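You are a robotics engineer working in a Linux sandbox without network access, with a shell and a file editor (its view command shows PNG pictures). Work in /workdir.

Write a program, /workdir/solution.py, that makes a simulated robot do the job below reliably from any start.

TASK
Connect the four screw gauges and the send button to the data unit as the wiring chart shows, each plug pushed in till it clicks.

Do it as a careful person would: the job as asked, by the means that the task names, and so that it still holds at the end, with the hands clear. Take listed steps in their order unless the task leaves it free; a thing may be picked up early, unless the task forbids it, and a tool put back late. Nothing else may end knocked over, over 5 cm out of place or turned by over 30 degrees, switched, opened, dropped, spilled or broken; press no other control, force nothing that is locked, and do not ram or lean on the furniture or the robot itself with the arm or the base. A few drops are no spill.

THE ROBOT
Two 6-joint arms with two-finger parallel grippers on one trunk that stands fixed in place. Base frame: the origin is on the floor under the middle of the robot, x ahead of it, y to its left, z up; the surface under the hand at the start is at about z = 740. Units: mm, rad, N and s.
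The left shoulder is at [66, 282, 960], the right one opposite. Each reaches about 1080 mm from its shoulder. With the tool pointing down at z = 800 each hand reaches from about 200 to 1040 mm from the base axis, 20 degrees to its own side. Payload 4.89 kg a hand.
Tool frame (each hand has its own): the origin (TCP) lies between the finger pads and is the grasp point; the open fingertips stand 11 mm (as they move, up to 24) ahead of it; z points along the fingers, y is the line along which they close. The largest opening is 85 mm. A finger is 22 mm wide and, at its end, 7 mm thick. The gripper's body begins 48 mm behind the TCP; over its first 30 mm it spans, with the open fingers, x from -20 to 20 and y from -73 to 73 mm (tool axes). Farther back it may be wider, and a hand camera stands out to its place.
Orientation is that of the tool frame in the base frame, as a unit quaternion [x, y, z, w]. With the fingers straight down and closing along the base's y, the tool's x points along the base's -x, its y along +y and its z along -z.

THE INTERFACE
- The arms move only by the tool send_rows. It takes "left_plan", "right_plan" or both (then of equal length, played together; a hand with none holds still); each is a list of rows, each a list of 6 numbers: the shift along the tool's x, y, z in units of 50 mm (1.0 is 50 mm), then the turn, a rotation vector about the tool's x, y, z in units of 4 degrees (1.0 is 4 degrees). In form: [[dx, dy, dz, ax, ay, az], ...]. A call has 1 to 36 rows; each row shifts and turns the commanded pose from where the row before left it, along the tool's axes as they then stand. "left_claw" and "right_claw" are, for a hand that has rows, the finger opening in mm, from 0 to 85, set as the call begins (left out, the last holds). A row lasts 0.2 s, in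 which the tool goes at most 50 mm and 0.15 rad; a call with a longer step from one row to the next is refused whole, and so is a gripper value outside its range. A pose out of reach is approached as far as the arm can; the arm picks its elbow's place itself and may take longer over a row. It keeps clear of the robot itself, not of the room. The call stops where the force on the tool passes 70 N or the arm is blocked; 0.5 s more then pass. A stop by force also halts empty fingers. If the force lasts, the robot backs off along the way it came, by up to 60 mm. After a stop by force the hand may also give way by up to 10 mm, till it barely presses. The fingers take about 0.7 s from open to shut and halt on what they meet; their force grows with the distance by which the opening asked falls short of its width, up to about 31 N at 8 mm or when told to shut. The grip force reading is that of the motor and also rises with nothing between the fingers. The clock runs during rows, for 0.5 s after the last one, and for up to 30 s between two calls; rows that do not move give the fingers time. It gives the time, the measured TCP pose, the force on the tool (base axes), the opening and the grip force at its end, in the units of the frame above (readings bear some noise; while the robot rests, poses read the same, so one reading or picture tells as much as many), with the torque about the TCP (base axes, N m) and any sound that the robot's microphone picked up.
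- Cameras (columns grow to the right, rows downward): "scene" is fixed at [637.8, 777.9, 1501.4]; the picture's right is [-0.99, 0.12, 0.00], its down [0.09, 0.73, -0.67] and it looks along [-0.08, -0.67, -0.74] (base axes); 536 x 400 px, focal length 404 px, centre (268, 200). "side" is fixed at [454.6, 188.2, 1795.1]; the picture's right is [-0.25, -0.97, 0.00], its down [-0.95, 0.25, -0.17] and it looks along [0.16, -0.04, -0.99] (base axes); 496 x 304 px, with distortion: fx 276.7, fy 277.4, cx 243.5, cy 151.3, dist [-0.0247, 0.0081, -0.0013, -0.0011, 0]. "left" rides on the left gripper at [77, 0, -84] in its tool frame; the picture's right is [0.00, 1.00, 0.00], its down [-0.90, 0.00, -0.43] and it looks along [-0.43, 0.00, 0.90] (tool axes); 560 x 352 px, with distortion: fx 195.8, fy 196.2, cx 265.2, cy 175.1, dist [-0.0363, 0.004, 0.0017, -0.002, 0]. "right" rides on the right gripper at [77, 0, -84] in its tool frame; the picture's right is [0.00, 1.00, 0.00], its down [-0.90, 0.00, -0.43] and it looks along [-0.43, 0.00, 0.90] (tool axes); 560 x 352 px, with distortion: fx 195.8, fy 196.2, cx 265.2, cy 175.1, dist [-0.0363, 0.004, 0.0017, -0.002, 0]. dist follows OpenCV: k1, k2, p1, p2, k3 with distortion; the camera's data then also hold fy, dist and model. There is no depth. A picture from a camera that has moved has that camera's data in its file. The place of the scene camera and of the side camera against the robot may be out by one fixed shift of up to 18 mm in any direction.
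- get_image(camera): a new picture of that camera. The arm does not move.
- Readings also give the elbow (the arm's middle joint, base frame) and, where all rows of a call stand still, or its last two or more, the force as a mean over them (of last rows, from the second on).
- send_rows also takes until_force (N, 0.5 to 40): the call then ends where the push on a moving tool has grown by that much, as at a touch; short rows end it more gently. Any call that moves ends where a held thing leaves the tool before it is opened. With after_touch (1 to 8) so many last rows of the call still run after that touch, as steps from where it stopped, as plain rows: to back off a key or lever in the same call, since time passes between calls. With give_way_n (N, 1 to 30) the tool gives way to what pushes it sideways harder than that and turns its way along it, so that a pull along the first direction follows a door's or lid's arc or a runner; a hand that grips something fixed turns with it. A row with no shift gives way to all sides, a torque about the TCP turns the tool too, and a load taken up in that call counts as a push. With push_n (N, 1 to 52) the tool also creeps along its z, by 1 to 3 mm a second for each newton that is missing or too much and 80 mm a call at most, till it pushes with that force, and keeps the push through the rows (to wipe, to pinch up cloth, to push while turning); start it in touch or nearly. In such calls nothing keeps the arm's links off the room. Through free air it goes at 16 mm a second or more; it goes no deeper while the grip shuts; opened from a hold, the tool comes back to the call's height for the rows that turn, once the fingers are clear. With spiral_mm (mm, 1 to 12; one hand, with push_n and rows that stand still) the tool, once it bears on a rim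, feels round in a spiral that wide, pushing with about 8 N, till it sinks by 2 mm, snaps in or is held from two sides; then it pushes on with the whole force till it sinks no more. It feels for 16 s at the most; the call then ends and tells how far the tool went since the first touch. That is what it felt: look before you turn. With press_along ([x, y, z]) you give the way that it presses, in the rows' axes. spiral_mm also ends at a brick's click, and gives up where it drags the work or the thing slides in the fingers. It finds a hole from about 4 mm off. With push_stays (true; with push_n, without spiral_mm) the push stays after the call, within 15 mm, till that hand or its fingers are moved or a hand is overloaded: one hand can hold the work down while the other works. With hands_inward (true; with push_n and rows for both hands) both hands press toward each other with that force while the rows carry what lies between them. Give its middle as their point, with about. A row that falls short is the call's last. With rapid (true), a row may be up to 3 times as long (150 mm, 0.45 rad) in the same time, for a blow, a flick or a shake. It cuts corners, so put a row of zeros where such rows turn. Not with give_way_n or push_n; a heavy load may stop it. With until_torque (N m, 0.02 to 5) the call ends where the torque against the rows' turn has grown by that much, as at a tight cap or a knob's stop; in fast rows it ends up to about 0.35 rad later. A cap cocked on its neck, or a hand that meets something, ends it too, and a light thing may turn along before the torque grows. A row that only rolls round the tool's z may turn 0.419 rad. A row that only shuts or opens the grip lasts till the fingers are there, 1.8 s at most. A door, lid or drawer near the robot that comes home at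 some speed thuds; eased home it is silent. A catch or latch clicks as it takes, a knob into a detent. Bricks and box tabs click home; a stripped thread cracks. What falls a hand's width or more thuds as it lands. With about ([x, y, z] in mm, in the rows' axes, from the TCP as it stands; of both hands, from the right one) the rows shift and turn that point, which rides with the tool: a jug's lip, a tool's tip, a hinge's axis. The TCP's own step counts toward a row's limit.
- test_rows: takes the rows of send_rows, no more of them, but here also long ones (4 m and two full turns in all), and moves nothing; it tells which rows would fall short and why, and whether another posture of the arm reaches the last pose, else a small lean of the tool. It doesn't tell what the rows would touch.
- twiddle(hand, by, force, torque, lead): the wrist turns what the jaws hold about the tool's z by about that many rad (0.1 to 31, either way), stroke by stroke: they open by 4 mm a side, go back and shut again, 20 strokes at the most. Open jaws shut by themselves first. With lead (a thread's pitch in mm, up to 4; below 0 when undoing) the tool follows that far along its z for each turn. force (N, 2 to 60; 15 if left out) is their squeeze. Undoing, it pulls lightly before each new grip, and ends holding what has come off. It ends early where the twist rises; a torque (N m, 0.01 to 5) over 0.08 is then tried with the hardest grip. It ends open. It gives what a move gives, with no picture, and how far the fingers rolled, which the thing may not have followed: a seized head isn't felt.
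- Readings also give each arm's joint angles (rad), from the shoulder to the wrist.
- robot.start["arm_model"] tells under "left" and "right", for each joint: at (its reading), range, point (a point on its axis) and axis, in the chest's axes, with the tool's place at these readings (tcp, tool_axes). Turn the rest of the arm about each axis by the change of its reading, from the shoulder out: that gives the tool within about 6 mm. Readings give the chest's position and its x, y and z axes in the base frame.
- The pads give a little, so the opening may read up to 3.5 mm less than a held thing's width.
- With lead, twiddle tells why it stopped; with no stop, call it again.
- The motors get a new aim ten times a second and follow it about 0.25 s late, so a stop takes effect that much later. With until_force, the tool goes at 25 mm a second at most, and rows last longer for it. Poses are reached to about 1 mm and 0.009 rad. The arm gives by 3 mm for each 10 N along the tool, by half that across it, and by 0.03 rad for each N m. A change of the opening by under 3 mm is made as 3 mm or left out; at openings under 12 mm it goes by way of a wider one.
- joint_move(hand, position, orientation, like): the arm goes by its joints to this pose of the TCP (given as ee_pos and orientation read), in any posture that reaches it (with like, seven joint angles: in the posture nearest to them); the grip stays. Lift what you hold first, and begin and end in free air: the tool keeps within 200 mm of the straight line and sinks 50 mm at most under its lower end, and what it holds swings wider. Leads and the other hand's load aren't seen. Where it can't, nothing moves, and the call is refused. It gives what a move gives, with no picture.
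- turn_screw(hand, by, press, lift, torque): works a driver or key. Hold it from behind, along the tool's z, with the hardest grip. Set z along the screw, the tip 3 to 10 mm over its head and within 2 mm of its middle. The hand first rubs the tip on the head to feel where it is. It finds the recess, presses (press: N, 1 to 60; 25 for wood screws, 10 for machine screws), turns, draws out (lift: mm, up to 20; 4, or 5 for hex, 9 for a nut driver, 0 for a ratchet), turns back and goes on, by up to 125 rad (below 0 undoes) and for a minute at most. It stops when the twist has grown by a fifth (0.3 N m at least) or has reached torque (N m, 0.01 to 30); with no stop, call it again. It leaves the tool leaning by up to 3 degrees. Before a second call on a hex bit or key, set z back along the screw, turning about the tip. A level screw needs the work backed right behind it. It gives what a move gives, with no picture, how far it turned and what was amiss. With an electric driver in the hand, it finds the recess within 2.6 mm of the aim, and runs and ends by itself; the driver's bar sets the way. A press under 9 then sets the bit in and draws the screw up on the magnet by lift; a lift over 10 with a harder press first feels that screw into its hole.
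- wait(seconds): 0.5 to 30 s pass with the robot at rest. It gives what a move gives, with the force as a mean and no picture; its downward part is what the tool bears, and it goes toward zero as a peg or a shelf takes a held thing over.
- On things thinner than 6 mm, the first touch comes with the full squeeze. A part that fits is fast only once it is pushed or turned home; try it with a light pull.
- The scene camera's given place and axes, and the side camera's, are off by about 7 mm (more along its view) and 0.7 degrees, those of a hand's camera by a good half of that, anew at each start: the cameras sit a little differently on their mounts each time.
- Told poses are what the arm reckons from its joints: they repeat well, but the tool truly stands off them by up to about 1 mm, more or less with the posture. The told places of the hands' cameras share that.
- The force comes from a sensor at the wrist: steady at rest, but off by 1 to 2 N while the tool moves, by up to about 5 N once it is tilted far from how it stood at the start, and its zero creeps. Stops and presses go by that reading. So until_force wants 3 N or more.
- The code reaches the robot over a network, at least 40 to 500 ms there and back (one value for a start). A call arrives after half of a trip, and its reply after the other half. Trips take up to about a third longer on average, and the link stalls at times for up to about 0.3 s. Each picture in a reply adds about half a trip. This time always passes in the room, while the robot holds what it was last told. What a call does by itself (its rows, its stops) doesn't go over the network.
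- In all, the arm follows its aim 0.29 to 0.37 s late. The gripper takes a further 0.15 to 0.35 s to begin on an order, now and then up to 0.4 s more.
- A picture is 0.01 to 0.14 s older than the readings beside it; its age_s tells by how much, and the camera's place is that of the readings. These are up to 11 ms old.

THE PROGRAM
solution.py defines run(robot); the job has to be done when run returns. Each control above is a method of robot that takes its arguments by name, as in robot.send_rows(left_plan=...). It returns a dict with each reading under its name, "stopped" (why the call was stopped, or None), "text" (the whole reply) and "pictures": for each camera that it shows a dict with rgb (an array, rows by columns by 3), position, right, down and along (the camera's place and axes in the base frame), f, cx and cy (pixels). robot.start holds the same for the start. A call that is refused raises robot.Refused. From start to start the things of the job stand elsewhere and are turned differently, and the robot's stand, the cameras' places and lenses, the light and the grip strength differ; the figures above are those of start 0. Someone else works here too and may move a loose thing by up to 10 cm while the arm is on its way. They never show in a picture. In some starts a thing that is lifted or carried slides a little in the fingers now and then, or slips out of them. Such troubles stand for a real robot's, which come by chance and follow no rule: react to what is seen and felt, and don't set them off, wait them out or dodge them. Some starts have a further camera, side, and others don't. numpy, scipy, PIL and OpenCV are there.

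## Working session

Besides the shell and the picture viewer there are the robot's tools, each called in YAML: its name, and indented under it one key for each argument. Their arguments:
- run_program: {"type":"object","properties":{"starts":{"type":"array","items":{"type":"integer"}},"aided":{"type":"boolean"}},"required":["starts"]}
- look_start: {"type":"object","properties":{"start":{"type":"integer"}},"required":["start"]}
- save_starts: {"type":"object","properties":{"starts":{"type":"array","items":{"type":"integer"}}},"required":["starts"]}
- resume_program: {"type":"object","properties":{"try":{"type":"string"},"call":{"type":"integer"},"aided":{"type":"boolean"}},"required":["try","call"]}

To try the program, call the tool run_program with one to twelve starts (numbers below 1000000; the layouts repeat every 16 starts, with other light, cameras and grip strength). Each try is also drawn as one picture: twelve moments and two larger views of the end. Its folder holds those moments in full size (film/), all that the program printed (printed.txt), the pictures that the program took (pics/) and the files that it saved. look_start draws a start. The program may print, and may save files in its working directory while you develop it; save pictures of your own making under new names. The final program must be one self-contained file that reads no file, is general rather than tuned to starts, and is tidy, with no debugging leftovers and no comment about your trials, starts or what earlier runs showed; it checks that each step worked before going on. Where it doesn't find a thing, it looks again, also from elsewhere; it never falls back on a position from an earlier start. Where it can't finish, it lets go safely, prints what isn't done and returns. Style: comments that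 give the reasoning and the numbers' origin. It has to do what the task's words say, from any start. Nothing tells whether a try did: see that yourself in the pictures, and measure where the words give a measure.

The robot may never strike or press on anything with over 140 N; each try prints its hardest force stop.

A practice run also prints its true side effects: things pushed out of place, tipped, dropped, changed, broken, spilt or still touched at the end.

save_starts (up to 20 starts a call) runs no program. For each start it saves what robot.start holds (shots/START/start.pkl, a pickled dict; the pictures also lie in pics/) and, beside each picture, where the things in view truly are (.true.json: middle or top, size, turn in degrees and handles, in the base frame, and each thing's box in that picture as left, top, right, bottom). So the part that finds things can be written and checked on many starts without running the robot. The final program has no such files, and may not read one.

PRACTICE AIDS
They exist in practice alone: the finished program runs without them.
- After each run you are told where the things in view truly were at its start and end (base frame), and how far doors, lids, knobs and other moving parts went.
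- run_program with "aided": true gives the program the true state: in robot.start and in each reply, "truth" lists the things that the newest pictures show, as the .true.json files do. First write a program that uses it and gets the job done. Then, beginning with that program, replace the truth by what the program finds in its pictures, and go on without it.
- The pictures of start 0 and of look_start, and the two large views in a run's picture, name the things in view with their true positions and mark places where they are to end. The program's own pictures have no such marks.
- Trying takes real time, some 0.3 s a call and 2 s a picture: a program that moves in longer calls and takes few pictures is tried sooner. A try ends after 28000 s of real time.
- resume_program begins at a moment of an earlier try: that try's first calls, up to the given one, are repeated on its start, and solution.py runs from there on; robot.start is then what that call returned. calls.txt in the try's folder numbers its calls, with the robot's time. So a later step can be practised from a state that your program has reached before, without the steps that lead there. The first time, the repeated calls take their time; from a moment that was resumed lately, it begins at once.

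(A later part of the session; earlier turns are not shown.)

run_program:
  starts: [20001,31003,42004,53002,64011,75006,86006,97010,108005,119015,130012,141007]
  aided: false

```text
start 20001: the program ran to its end; ended at 434 s after 206 calls; force stops 0; side effects: none; picture: runs/032_start20001/film.png
truly, at the start (base frame, mm): red lead middle [568.0, 21.0, 743.0]; red plug middle [605.0, 272.0, 748.0], turned -95.0 degrees; red plug middle [532.0, -230.0, 748.0], turned -74.0 degrees; blue lead middle [690.0, 127.0, 743.0]; blue plug middle [686.0, 390.0, 748.0], turned -78.0 degrees; blue plug middle [693.0, -136.0, 748.0], turned -87.0 degrees; yellow lead middle [531.0, 185.0, 743.0]; yellow plug middle [518.0, 378.0, 748.0], turned 124.0 degrees; yellow plug middle [530.0, -9.0, 748.0], turned 31.0 degrees; white lead middle [687.0, 114.0, 744.0]; white plug middle [720.0, 312.0, 748.0], turned -21.0 degrees; white plug middle [645.0, -84.0, 748.0], turned -143.0 degrees; black lead middle [652.0, -280.0, 743.0]; black plug middle [615.0, -186.0, 748.0], turned 89.0 degrees
truly, at the end (base frame, mm): red lead middle [663.0, 184.0, 770.0]; red plug middle [744.0, 380.0, 785.0], turned 79.0 degrees; red plug middle [744.0, -11.0, 785.0], turned 99.0 degrees; blue lead middle [662.0, 105.0, 765.0]; blue plug middle [744.0, 310.0, 785.0], turned -20.0 degrees; blue plug middle [744.0, -99.0, 785.0], turned -96.0 degrees; yellow lead middle [655.0, 132.0, 763.0]; yellow plug middle [744.0, 240.0, 785.0], turned 135.0 degrees; yellow plug middle [744.0, 33.0, 785.0], turned -171.0 degrees; white lead middle [652.0, 54.0, 761.0]; white plug middle [744.0, 170.0, 785.0], turned 129.0 degrees; white plug middle [744.0, -55.0,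 785.0], turned -98.0 degrees; black lead middle [670.0, -206.0, 760.0]; black plug middle [746.0, -143.0, 785.0], turned -160.0 degrees; wiring chart middle [1036.0, -198.0, 908.0], turned -98.0 degrees
All plugs clicked and are seen to sit in their sockets.

start 31003: the program ran to its end; ended at 358 s after 183 calls; force stops 0; side effects: none; picture: runs/032_start31003/film.png
truly, at the start (base frame, mm): red lead middle [590.0, 192.0, 743.0]; red plug middle [593.0, 445.0, 748.0], turned -90.0 degrees; red plug middle [583.0, -62.0, 748.0], turned -80.0 degrees; blue lead middle [689.0, 132.0, 743.0]; blue plug middle [688.0, 395.0, 748.0], turned -71.0 degrees; blue plug middle [690.0, -132.0, 748.0], turned -81.0 degrees; yellow lead middle [576.0, 56.0, 745.0]; yellow plug middle [541.0, 246.0, 748.0], turned 1.0 degrees; yellow plug middle [606.0, -135.0, 748.0], turned 152.0 degrees; white lead middle [593.0, 91.0, 744.0]; white plug middle [621.0, 289.0, 748.0], turned -154.0 degrees; white plug middle [545.0, -105.0, 748.0], turned -117.0 degrees; black lead middle [657.0, -253.0, 743.0]; black plug middle [650.0, -146.0, 748.0], turned 83.0 degrees
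truly, at the end (base frame, mm): red lead middle [664.0, 179.0, 762.0]; red plug middle [744.0, 379.0, 785.0], turned -18.0 degrees; red plug middle [743.0, -10.0, 785.0], turned -172.0 degrees; blue lead middle [667.0, 105.0, 758.0]; blue plug middle [744.0, 310.0, 785.0], turned 148.0 degrees; blue plug middle [744.0, -99.0, 785.0], turned 50.0 degrees; yellow lead middle [667.0, 114.0, 763.0]; yellow plug middle [744.0, 240.0, 785.0], turned 143.0 degrees; yellow plug middle [744.0, 33.0, 785.0], turned 2.0 degrees; white lead middle [668.0, 82.0, 761.0]; white plug middle [744.0, 170.0, 785.0], turned 56.0 degrees; white plug middle [744.0, -55.0, 785.0], turned 113.0 degrees; black lead middle [672.0, -207.0, 756.0]; black plug middle [746.0, -143.0, 785.0], turned 137.0 degrees; wiring chart middle [1011.0, -90.0, 908.0], turned -102.0 degrees
All plugs clicked and are seen to sit in their sockets.

start 42004: the program ran to its end; ended at 377 s after 179 calls; force stops 0; side effects: none; picture: runs/032_start42004/film.png
truly, at the start (base frame, mm): red lead middle [651.0, 26.0, 743.0]; red plug middle [655.0, 280.0, 748.0], turned -92.0 degrees; red plug middle [647.0, -228.0, 748.0], turned -81.0 degrees; blue lead middle [750.0, 49.0, 743.0]; blue plug middle [749.0, 313.0, 748.0], turned -71.0 degrees; blue plug middle [751.0, -215.0, 748.0], turned -81.0 degrees; yellow lead middle [576.0, 2.0, 743.0]; yellow plug middle [593.0, 195.0, 748.0], turned -113.0 degrees; yellow plug middle [560.0, -191.0, 748.0], turned -42.0 degrees; white lead middle [705.0, 102.0, 743.0]; white plug middle [705.0, 305.0, 748.0], turned -79.0 degrees; white plug middle [706.0, -102.0, 748.0], turned -82.0 degrees; black lead middle [710.0, -317.0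, 743.0]; black plug middle [706.0, -215.0, 748.0], turned 78.0 degrees
truly, at the end (base frame, mm): red lead middle [714.0, 134.0, 767.0]; red plug middle [794.0, 330.0, 785.0], turned -135.0 degrees; red plug middle [794.0, -61.0, 785.0], turned 55.0 degrees; blue lead middle [717.0, 55.0, 758.0]; blue plug middle [794.0, 260.0, 785.0], turned 105.0 degrees; blue plug middle [794.0, -149.0, 785.0], turned 73.0 degrees; yellow lead middle [703.0, 83.0, 767.0]; yellow plug middle [794.0, 190.0, 785.0], turned -151.0 degrees; yellow plug middle [794.0, -17.0, 785.0], turned 80.0 degrees; white lead middle [702.0, 4.0, 761.0]; white plug middle [794.0, 120.0, 785.0], turned 166.0 degrees; white plug middle [794.0, -105.0, 785.0], turned -14.0 degrees; black lead middle [721.0, -256.0, 757.0]; black plug middle [796.0, -193.0, 785.0], turned 156.0 degrees; wiring chart middle [1090.0, -168.0, 908.0], turned -78.0 degrees
All plugs clicked and are seen to sit in their sockets.

start 53002: the program ran to its end; ended at 422 s after 199 calls; force stops 0; side effects: none; picture: runs/032_start53002/film.png
truly, at the start (base frame, mm): red lead middle [527.0, 65.0, 743.0]; red plug middle [520.0, 319.0, 748.0], turned -82.0 degrees; red plug middle [536.0, -188.0, 748.0], turned -69.0 degrees; blue lead middle [681.0, 146.0, 743.0]; blue plug middle [669.0, 409.0, 748.0], turned -69.0 degrees; blue plug middle [693.0, -118.0, 748.0], turned -79.0 degrees; yellow lead middle [555.0, 101.0, 743.0]; yellow plug middle [570.0, 294.0, 748.0], turned 92.0 degrees; yellow plug middle [542.0, -93.0, 748.0], turned 63.0 degrees; white lead middle [612.0, 14.0, 743.0]; white plug middle [633.0, 216.0, 748.0], turned -85.0 degrees; white plug middle [591.0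, -189.0, 748.0], turned -88.0 degrees; black lead middle [659.0, -327.0, 743.0]; black plug middle [635.0, -230.0, 748.0], turned 85.0 degrees
truly, at the end (base frame, mm): red lead middle [663.0, 133.0, 768.0]; red plug middle [744.0, 330.0, 785.0], turned 173.0 degrees; red plug middle [744.0, -61.0, 785.0], turned 166.0 degrees; blue lead middle [667.0, 55.0, 759.0]; blue plug middle [744.0, 260.0, 785.0], turned 173.0 degrees; blue plug middle [743.0, -149.0, 785.0], turned 66.0 degrees; yellow lead middle [655.0, 83.0, 763.0]; yellow plug middle [744.0, 190.0, 785.0], turned 167.0 degrees; yellow plug middle [744.0, -17.0, 785.0], turned -108.0 degrees; white lead middle [652.0, 4.0, 761.0]; white plug middle [744.0, 120.0, 785.0], turned 31.0 degrees; white plug middle [744.0, -105.0, 785.0], turned 58.0 degrees; black lead middle [670.0, -255.0, 758.0]; black plug middle [746.0, -193.0, 785.0], turned 131.0 degrees; wiring chart middle [1006.0, -154.0, 908.0], turned -89.0 degrees
All plugs clicked and are seen to sit in their sockets.

start 64011: the program ran to its end; ended at 378 s after 180 calls; force stops 0; side effects: none; picture: runs/032_start64011/film.png
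truly, at the start (base frame, mm): red lead middle [590.0, 192.0, 743.0]; red plug middle [593.0, 445.0, 748.0], turned -90.0 degrees; red plug middle [583.0, -62.0, 748.0], turned -80.0 degrees; blue lead middle [689.0, 132.0, 743.0]; blue plug middle [688.0, 395.0, 748.0], turned -71.0 degrees; blue plug middle [690.0, -132.0, 748.0], turned -81.0 degrees; yellow lead middle [576.0, 56.0, 745.0]; yellow plug middle [541.0, 246.0, 748.0], turned 1.0 degrees; yellow plug middle [606.0, -135.0, 748.0], turned 152.0 degrees; white lead middle [593.0, 91.0, 744.0]; white plug middle [621.0, 289.0, 748.0], turned -154.0 degrees; white plug middle [545.0, -105.0, 748.0], turned -117.0 degrees; black lead middle [657.0, -253.0, 743.0]; black plug middle [650.0, -146.0, 748.0], turned 83.0 degrees
truly, at the end (base frame, mm): red lead middle [666.0, 179.0, 759.0]; red plug middle [744.0, 379.0, 785.0], turned -9.0 degrees; red plug middle [743.0, -10.0, 785.0], turned -162.0 degrees; blue lead middle [667.0, 105.0, 758.0]; blue plug middle [744.0, 310.0, 785.0], turned -104.0 degrees; blue plug middle [744.0, -99.0, 785.0], turned 61.0 degrees; yellow lead middle [660.0, 123.0, 762.0]; yellow plug middle [744.0, 240.0, 785.0], turned 147.0 degrees; yellow plug middle [744.0, 33.0, 785.0], turned 60.0 degrees; white lead middle [666.0, 80.0, 763.0]; white plug middle [744.0, 170.0, 785.0], turned 51.0 degrees; white plug middle [744.0, -55.0, 785.0], turned 140.0 degrees; black lead middle [672.0, -207.0, 756.0]; black plug middle [746.0, -143.0, 785.0], turned 119.0 degrees; wiring chart middle [1011.0, -90.0, 908.0], turned -102.0 degrees
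All plugs clicked and are seen to sit in their sockets.

start 75006: the program ran to its end; ended at 420 s after 206 calls; force stops 0; side effects: none; picture: runs/032_start75006/film.png
truly, at the start (base frame, mm): red lead middle [536.0, 80.0, 743.0]; red plug middle [512.0, 331.0, 748.0], turned -81.0 degrees; red plug middle [562.0, -173.0, 748.0], turned -78.0 degrees; blue lead middle [699.0, 206.0, 744.0]; blue plug middle [719.0, 468.0, 748.0], turned -110.0 degrees; blue plug middle [677.0, -55.0, 748.0], turned -54.0 degrees; yellow lead middle [535.0, 208.0, 744.0]; yellow plug middle [550.0, 401.0, 748.0], turned 177.0 degrees; yellow plug middle [518.0, 15.0, 748.0], turned 32.0 degrees; white lead middle [657.0, 248.0, 743.0]; white plug middle [621.0, 447.0, 748.0], turned -80.0 degrees; white plug middle [715.0, 55.0, 748.0], turned -59.0 degrees; black lead middle [657.0, -236.0, 743.0]; black plug middle [628.0, -145.0, 748.0], turned 66.0 degrees; wiring chart middle [986.0, -108.0, 908.0], turned -108.0 degrees
truly, at the end (base frame, mm): red lead middle [664.0, 233.0, 767.0]; red plug middle [744.0, 430.0, 785.0], turned 132.0 degrees; red plug middle [744.0, 39.0, 785.0], turned 100.0 degrees; blue lead middle [664.0, 154.0, 763.0]; blue plug middle [744.0, 360.0, 785.0], turned 141.0 degrees; blue plug middle [744.0, -49.0, 785.0], turned 88.0 degrees; yellow lead middle [653.0, 183.0, 767.0]; yellow plug middle [744.0, 290.0, 785.0], turned 96.0 degrees; yellow plug middle [744.0, 83.0, 785.0], turned -39.0 degrees; white lead middle [652.0, 106.0, 760.0]; white plug middle [744.0, 220.0, 785.0], turned 84.0 degrees; white plug middle [744.0, -5.0, 785.0], turned 86.0 degrees; black lead middle [670.0, -155.0, 762.0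]; black plug middle [746.0, -93.0, 785.0], turned 172.0 degrees; wiring chart middle [986.0, -108.0, 908.0], turned -108.0 degrees
All plugs clicked and are seen to sit in their sockets.

start 86006: the program ran to its end; ended at 618 s after 241 calls; force stops 0; side effects: none; picture: runs/032_start86006/film.png
truly, at the start (base frame, mm): red lead middle [752.0, 248.0, 743.0]; red plug middle [750.0, 501.0, 748.0], turned -96.0 degrees; red plug middle [760.0, -3.0, 748.0], turned -100.0 degrees; blue lead middle [733.0, 193.0, 744.0]; blue plug middle [709.0, 454.0, 748.0], turned -122.0 degrees; blue plug middle [777.0, -64.0, 748.0], turned -21.0 degrees; yellow lead middle [592.0, 160.0, 743.0]; yellow plug middle [598.0, 354.0, 748.0], turned -110.0 degrees; yellow plug middle [586.0, -34.0, 748.0], turned -39.0 degrees; white lead middle [744.0, 125.0, 744.0]; white plug middle [774.0, 322.0, 748.0], turned 8.0 degrees; white plug middle [707.0, -73.0, 748.0], turned -157.0 degrees; black lead middle [715.0, -260.0, 743.0]; black plug middle [720.0, -159.0, 748.0], turned 74.0 degrees
truly, at the end (base frame, mm): red lead middle [714.0, 182.0, 764.0]; red plug middle [794.0, 380.0, 785.0], turned -89.0 degrees; red plug middle [794.0, -11.0, 785.0], turned -91.0 degrees; blue lead middle [713.0, 109.0, 763.0]; blue plug middle [794.0, 310.0, 785.0], turned -110.0 degrees; blue plug middle [794.0, -99.0, 785.0], turned -90.0 degrees; yellow lead middle [703.0, 133.0, 766.0]; yellow plug middle [794.0, 240.0, 785.0], turned 180.0 degrees; yellow plug middle [794.0, 33.0, 785.0], turned 121.0 degrees; white lead middle [706.0, 55.0, 762.0]; white plug middle [794.0, 170.0, 785.0], turned -137.0 degrees; white plug middle [794.0,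 -55.0, 785.0], turned 89.0 degrees; black lead middle [722.0, -206.0, 755.0]; black plug middle [796.0, -143.0, 785.0], turned 131.0 degrees; wiring chart middle [1106.0, -69.0, 908.0], turned -87.0 degrees
Trying again, as the fingers did not close on the blue plug alone.
Trying again, as the fingers did not close on the blue plug alone.
All plugs clicked and are seen to sit in their sockets.

start 97010: the program ran to its end; ended at 532 s after 231 calls; force stops 0; side effects: none; picture: runs/032_start97010/film.png
truly, at the start (base frame, mm): red lead middle [629.0, 331.0, 743.0]; red plug middle [615.0, 584.0, 748.0], turned -88.0 degrees; red plug middle [644.0, 77.0, 748.0], turned -77.0 degrees; blue lead middle [661.0, 206.0, 743.0]; blue plug middle [640.0, 469.0, 748.0], turned -67.0 degrees; blue plug middle [681.0, -57.0, 748.0], turned -77.0 degrees; yellow lead middle [478.0, 283.0, 743.0]; yellow plug middle [467.0, 476.0, 748.0], turned -105.0 degrees; yellow plug middle [490.0, 90.0, 748.0], turned -34.0 degrees; white lead middle [600.0, 288.0, 743.0]; white plug middle [594.0, 491.0, 748.0], turned -77.0 degrees; white plug middle [606.0, 84.0, 748.0], turned -81.0 degrees; black lead middle [609.0, -171.0, 743.0]; black plug middle [593.0, -71.0, 748.0], turned 86.0 degrees
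truly, at the end (base frame, mm): red lead middle [618.0, 284.0, 759.0]; red plug middle [694.0, 480.0, 785.0], turned 80.0 degrees; red plug middle [694.0, 89.0, 785.0], turned -26.0 degrees; blue lead middle [635.0, 193.0, 773.0]; blue plug middle [694.0, 410.0, 785.0], turned -65.0 degrees; blue plug middle [693.0, 1.0, 784.0], turned -164.0 degrees; yellow lead middle [603.0, 233.0, 769.0]; yellow plug middle [694.0, 340.0, 785.0], turned 116.0 degrees; yellow plug middle [694.0, 133.0, 785.0], turned 66.0 degrees; white lead middle [610.0, 178.0, 769.0]; white plug middle [694.0, 270.0, 785.0], turned 79.0 degrees; white plug middle [694.0, 45.0, 785.0], turned 93.0 degrees; black lead middle [621.0, -106.0, 758.0]; black plug middle [696.0, -43.0, 785.0], turned 150.0 degrees; wiring chart middle [972.0, 2.0, 908.0], turned -87.0 degrees
All plugs clicked and are seen to sit in their sockets.

start 108005: the program ran to its end; ended at 522 s after 218 calls; force stops 0; side effects: none; picture: runs/032_start108005/film.png
truly, at the start (base frame, mm): red lead middle [806.0, 182.0, 743.0]; red plug middle [751.0, 429.0, 748.0], turned -77.0 degrees; red plug middle [860.0, -66.0, 748.0], turned -72.0 degrees; blue lead middle [862.0, 119.0, 743.0]; blue plug middle [879.0, 381.0, 748.0], turned -82.0 degrees; blue plug middle [843.0, -143.0, 748.0], turned -95.0 degrees; yellow lead middle [673.0, 29.0, 743.0]; yellow plug middle [657.0, 222.0, 748.0], turned -103.0 degrees; yellow plug middle [688.0, -164.0, 748.0], turned -32.0 degrees; white lead middle [867.0, 37.0, 744.0]; white plug middle [854.0, 241.0, 748.0], turned -80.0 degrees; white plug middle [883.0, -166.0, 748.0], turned -88.0 degrees; black lead middle [814.0, -342.0, 743.0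]; black plug middle [786.0, -255.0, 748.0], turned 52.0 degrees
truly, at the end (base frame, mm): red lead middle [818.0, 134.0, 760.0]; red plug middle [894.0, 330.0, 785.0], turned 151.0 degrees; red plug middle [894.0, -61.0, 785.0], turned -102.0 degrees; blue lead middle [817.0, 55.0, 758.0]; blue plug middle [894.0, 260.0, 785.0], turned 131.0 degrees; blue plug middle [894.0, -149.0, 785.0], turned -104.0 degrees; yellow lead middle [804.0, 82.0, 766.0]; yellow plug middle [894.0, 190.0, 785.0], turned 166.0 degrees; yellow plug middle [894.0, -17.0, 785.0], turned 18.0 degrees; white lead middle [801.0, 4.0, 762.0]; white plug middle [894.0, 120.0, 785.0], turned 98.0 degrees; white plug middle [894.0, -105.0, 785.0], turned -69.0 degrees; black lead middle [820.0, -255.0, 762.0]; black plug middle [896.0, -193.0, 785.0], turned 98.0 degrees; wiring chart middle [1170.0, -96.0, 908.0], turned -107.0 degrees
All plugs clicked and are seen to sit in their sockets.

start 119015: the program ran to its end; ended at 616 s after 285 calls; force stops 0; side effects: none; picture: runs/032_start119015/film.png
truly, at the start (base frame, mm): red lead middle [477.0, 191.0, 743.0]; red plug middle [466.0, 444.0, 748.0], turned -88.0 degrees; red plug middle [488.0, -63.0, 748.0], turned -78.0 degrees; blue lead middle [645.0, 297.0, 744.0]; blue plug middle [593.0, 551.0, 748.0], turned -130.0 degrees; blue plug middle [681.0, 40.0, 748.0], turned -10.0 degrees; yellow lead middle [516.0, 270.0, 743.0]; yellow plug middle [507.0, 463.0, 748.0], turned -106.0 degrees; yellow plug middle [524.0, 76.0, 748.0], turned -34.0 degrees; white lead middle [639.0, 157.0, 744.0]; white plug middle [610.0, 357.0, 748.0], turned 2.0 degrees; white plug middle [678.0, -41.0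, 748.0], turned -153.0 degrees; black lead middle [601.0, -162.0, 743.0]; black plug middle [580.0, -57.0, 748.0], turned 92.0 degrees
truly, at the end (base frame, mm): red lead middle [612.0, 281.0, 767.0]; red plug middle [694.0, 480.0, 785.0], turned 80.0 degrees; red plug middle [694.0, 89.0, 785.0], turned -102.0 degrees; blue lead middle [616.0, 204.0, 761.0]; blue plug middle [694.0, 410.0, 785.0], turned 78.0 degrees; blue plug middle [693.0, 2.0, 785.0], turned 1.0 degrees; yellow lead middle [608.0, 245.0, 764.0]; yellow plug middle [694.0, 340.0, 785.0], turned 108.0 degrees; yellow plug middle [694.0, 133.0, 785.0], turned 40.0 degrees; white lead middle [605.0, 151.0, 760.0]; white plug middle [694.0, 270.0, 785.0], turned 70.0 degrees; white plug middle [693.0, 44.0, 785.0], turned 71.0 degrees; black lead middle [621.0, -107.0, 758.0]; black plug middle [696.0, -43.0, 785.0], turned -155.0 degrees; wiring chart middle [987.0, 65.0, 908.0], turned -86.0 degrees
Trying again, as the white plug did not click.
Trying again, as the fingers did not close on the white plug alone.
Trying again, as the cords over the white plug did not give way.
All plugs clicked and are seen to sit in their sockets.

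start 130012: the program ran to its end; ended at 469 s after 208 calls; force stops 0; side effects: none; picture: runs/032_start130012/film.png
truly, at the start (base frame, mm): red lead middle [572.0, 104.0, 743.0]; red plug middle [568.0, 358.0, 748.0], turned 93.0 degrees; red plug middle [544.0, -147.0, 748.0], turned 65.0 degrees; blue lead middle [628.0, -7.0, 743.0]; blue plug middle [689.0, 250.0, 748.0], turned -89.0 degrees; blue plug middle [565.0, -263.0, 748.0], turned -97.0 degrees; yellow lead middle [607.0, 184.0, 743.0]; yellow plug middle [650.0, 373.0, 748.0], turned 80.0 degrees; yellow plug middle [560.0, -5.0, 748.0], turned 85.0 degrees; white lead middle [717.0, 53.0, 743.0]; white plug middle [733.0, 256.0, 748.0], turned -83.0 degrees; white plug middle [701.0, -150.0, 748.0], turned -87.0 degrees; black lead middle [648.0, -307.0, 743.0]; black plug middle [625.0, -200.0, 748.0], turned 95.0 degrees
truly, at the end (base frame, mm): red lead middle [664.0, 133.0, 764.0]; red plug middle [744.0, 330.0, 785.0], turned -45.0 degrees; red plug middle [744.0, -61.0, 785.0], turned 8.0 degrees; blue lead middle [661.0, 53.0, 764.0]; blue plug middle [744.0, 260.0, 785.0], turned 19.0 degrees; blue plug middle [744.0, -149.0, 785.0], turned -174.0 degrees; yellow lead middle [665.0, 98.0, 767.0]; yellow plug middle [744.0, 190.0, 785.0], turned -178.0 degrees; yellow plug middle [744.0, -17.0, 785.0], turned -4.0 degrees; white lead middle [654.0, 0.0, 762.0]; white plug middle [743.0, 120.0, 786.0], turned -147.0 degrees; white plug middle [744.0, -105.0, 785.0], turned 47.0 degrees; black lead middle [671.0, -257.0, 758.0]; black plug middle [746.0, -193.0, 785.0], turned 141.0 degrees; wiring chart middle [998.0, -314.0, 908.0], turned -89.0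 degrees
All plugs clicked and are seen to sit in their sockets.

start 141007: the program ran to its end; ended at 613 s after 241 calls; force stops 0; side effects: none; picture: runs/032_start141007/film.png
truly, at the start (base frame, mm): red lead middle [703.0, 395.0, 743.0]; red plug middle [700.0, 649.0, 748.0], turned -90.0 degrees; red plug middle [706.0, 142.0, 748.0], turned -80.0 degrees; blue lead middle [725.0, 282.0, 743.0]; blue plug middle [735.0, 545.0, 748.0], turned -74.0 degrees; blue plug middle [714.0, 18.0, 748.0], turned -84.0 degrees; yellow lead middle [597.0, 369.0, 743.0]; yellow plug middle [584.0, 562.0, 748.0], turned -104.0 degrees; yellow plug middle [609.0, 176.0, 748.0], turned -33.0 degrees; white lead middle [596.0, 191.0, 743.0]; white plug middle [627.0, 393.0, 748.0], turned -88.0 degrees; white plug middle [565.0, -10.0, 748.0], turned -91.0 degrees; black lead middle [649.0, -126.0, 743.0]; black plug middle [606.0, -30.0, 748.0], turned 100.0 degrees
truly, at the end (base frame, mm): red lead middle [666.0, 333.0, 763.0]; red plug middle [744.0, 530.0, 785.0], turned 112.0 degrees; red plug middle [744.0, 139.0, 785.0], turned 92.0 degrees; blue lead middle [663.0, 254.0, 767.0]; blue plug middle [743.0, 460.0, 786.0], turned 171.0 degrees; blue plug middle [743.0, 51.0, 786.0], turned 72.0 degrees; yellow lead middle [655.0, 283.0, 762.0]; yellow plug middle [744.0, 390.0, 785.0], turned -61.0 degrees; yellow plug middle [744.0, 183.0, 785.0], turned 11.0 degrees; white lead middle [651.0, 207.0, 763.0]; white plug middle [744.0, 320.0, 785.0], turned 67.0 degrees; white plug middle [744.0, 95.0, 785.0], turned 48.0 degrees; black lead middle [670.0, -56.0, 759.0]; black plug middle [746.0, 7.0, 785.0], turned 90.0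 degrees; wiring chart middle [993.0, -82.0, 908.0], turned -106.0 degrees
All plugs clicked and are seen to sit in their sockets.
```

View /workdir/runs/032_start119015/film.png

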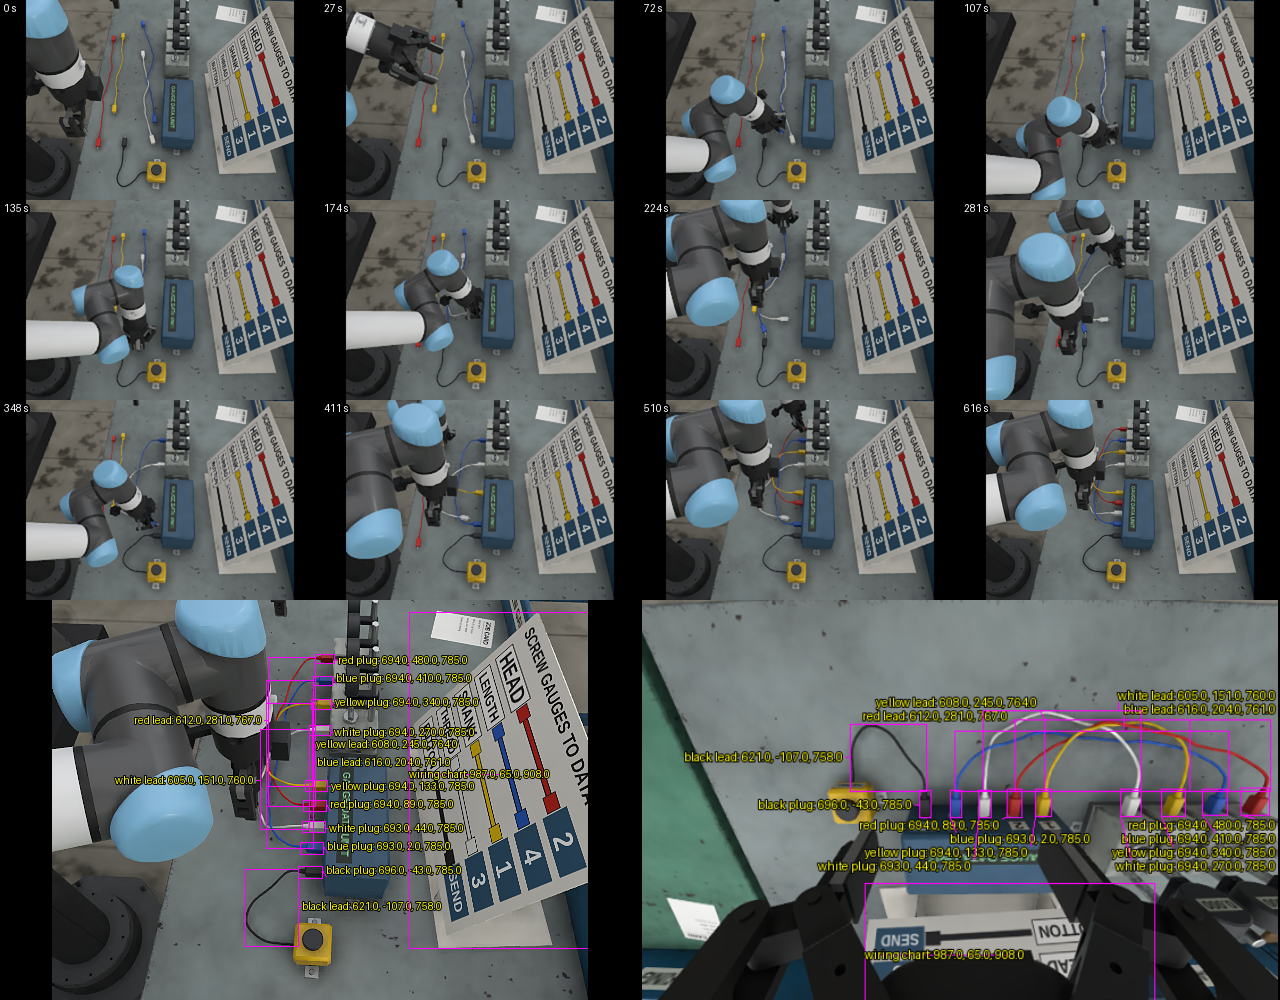

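```bash
cd /workdir; ls runs/032_start119015/pics | tail -4; for d in runs/032_*; do echo -n "$d "; grep -c . $d/calls.txt; done | head -3; cmp <(cat src/*.py) solution.py && echo "solution.py is the file without hooks"; python3 - <<'EOF'
import glob,cv2,numpy as np
ims=[]
for d in sorted(glob.glob('runs/032_*')):
    p=sorted(glob.glob(d+'/pics/*.png'))[-2:]
    a=np.hstack([cv2.imread(x)[20:260,110:450] for x in p])[::-1,::-1].copy()
    cv2.putText(a,d[9:],(4,232),0,0.5,(0,255,255),1)
    ims.append(a)
cv2.imwrite('v/end.png',np.vstack([np.hstack(ims[i:i+3]) for i in range(0,12,3)]))
EOF
```

```text
325_left.json
325_left.png
326_right.json
326_right.png
runs/032_start108005 218
runs/032_start119015 285
runs/032_start130012 208
solution.py is the file without hooks
```

View /workdir/v/end.png

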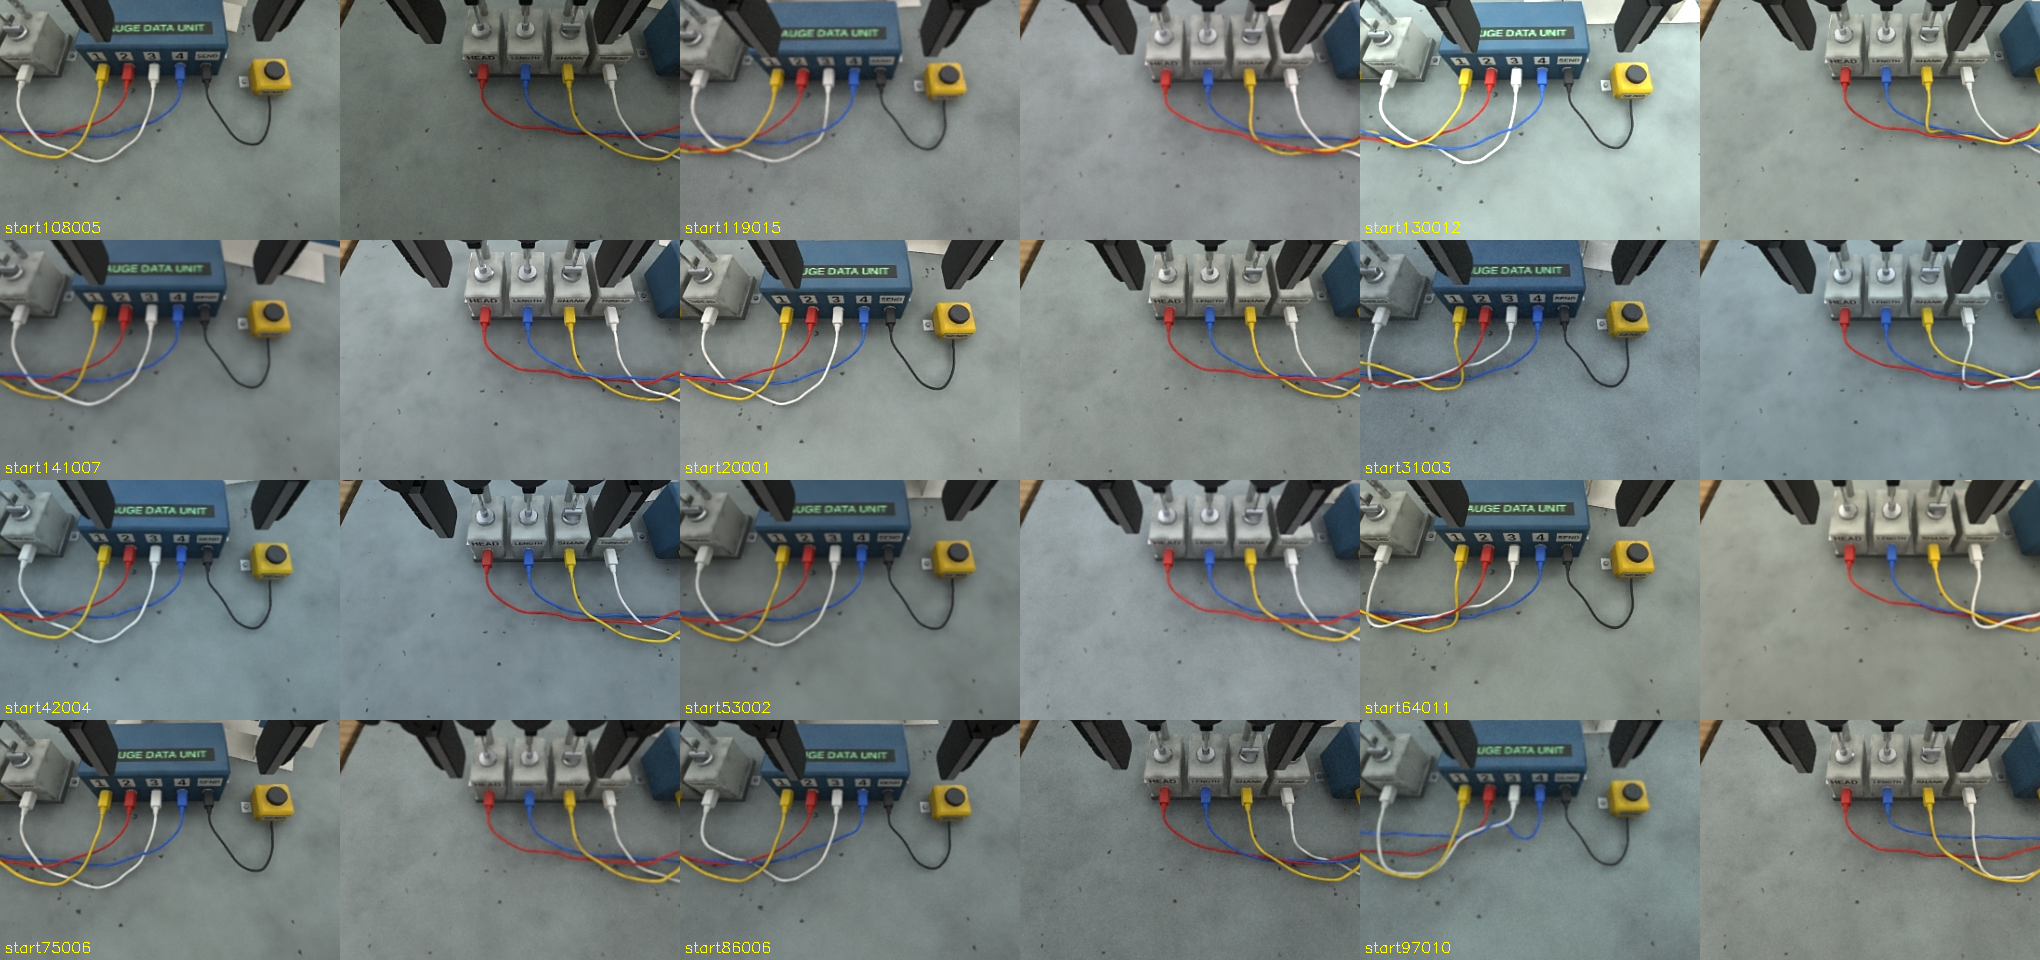

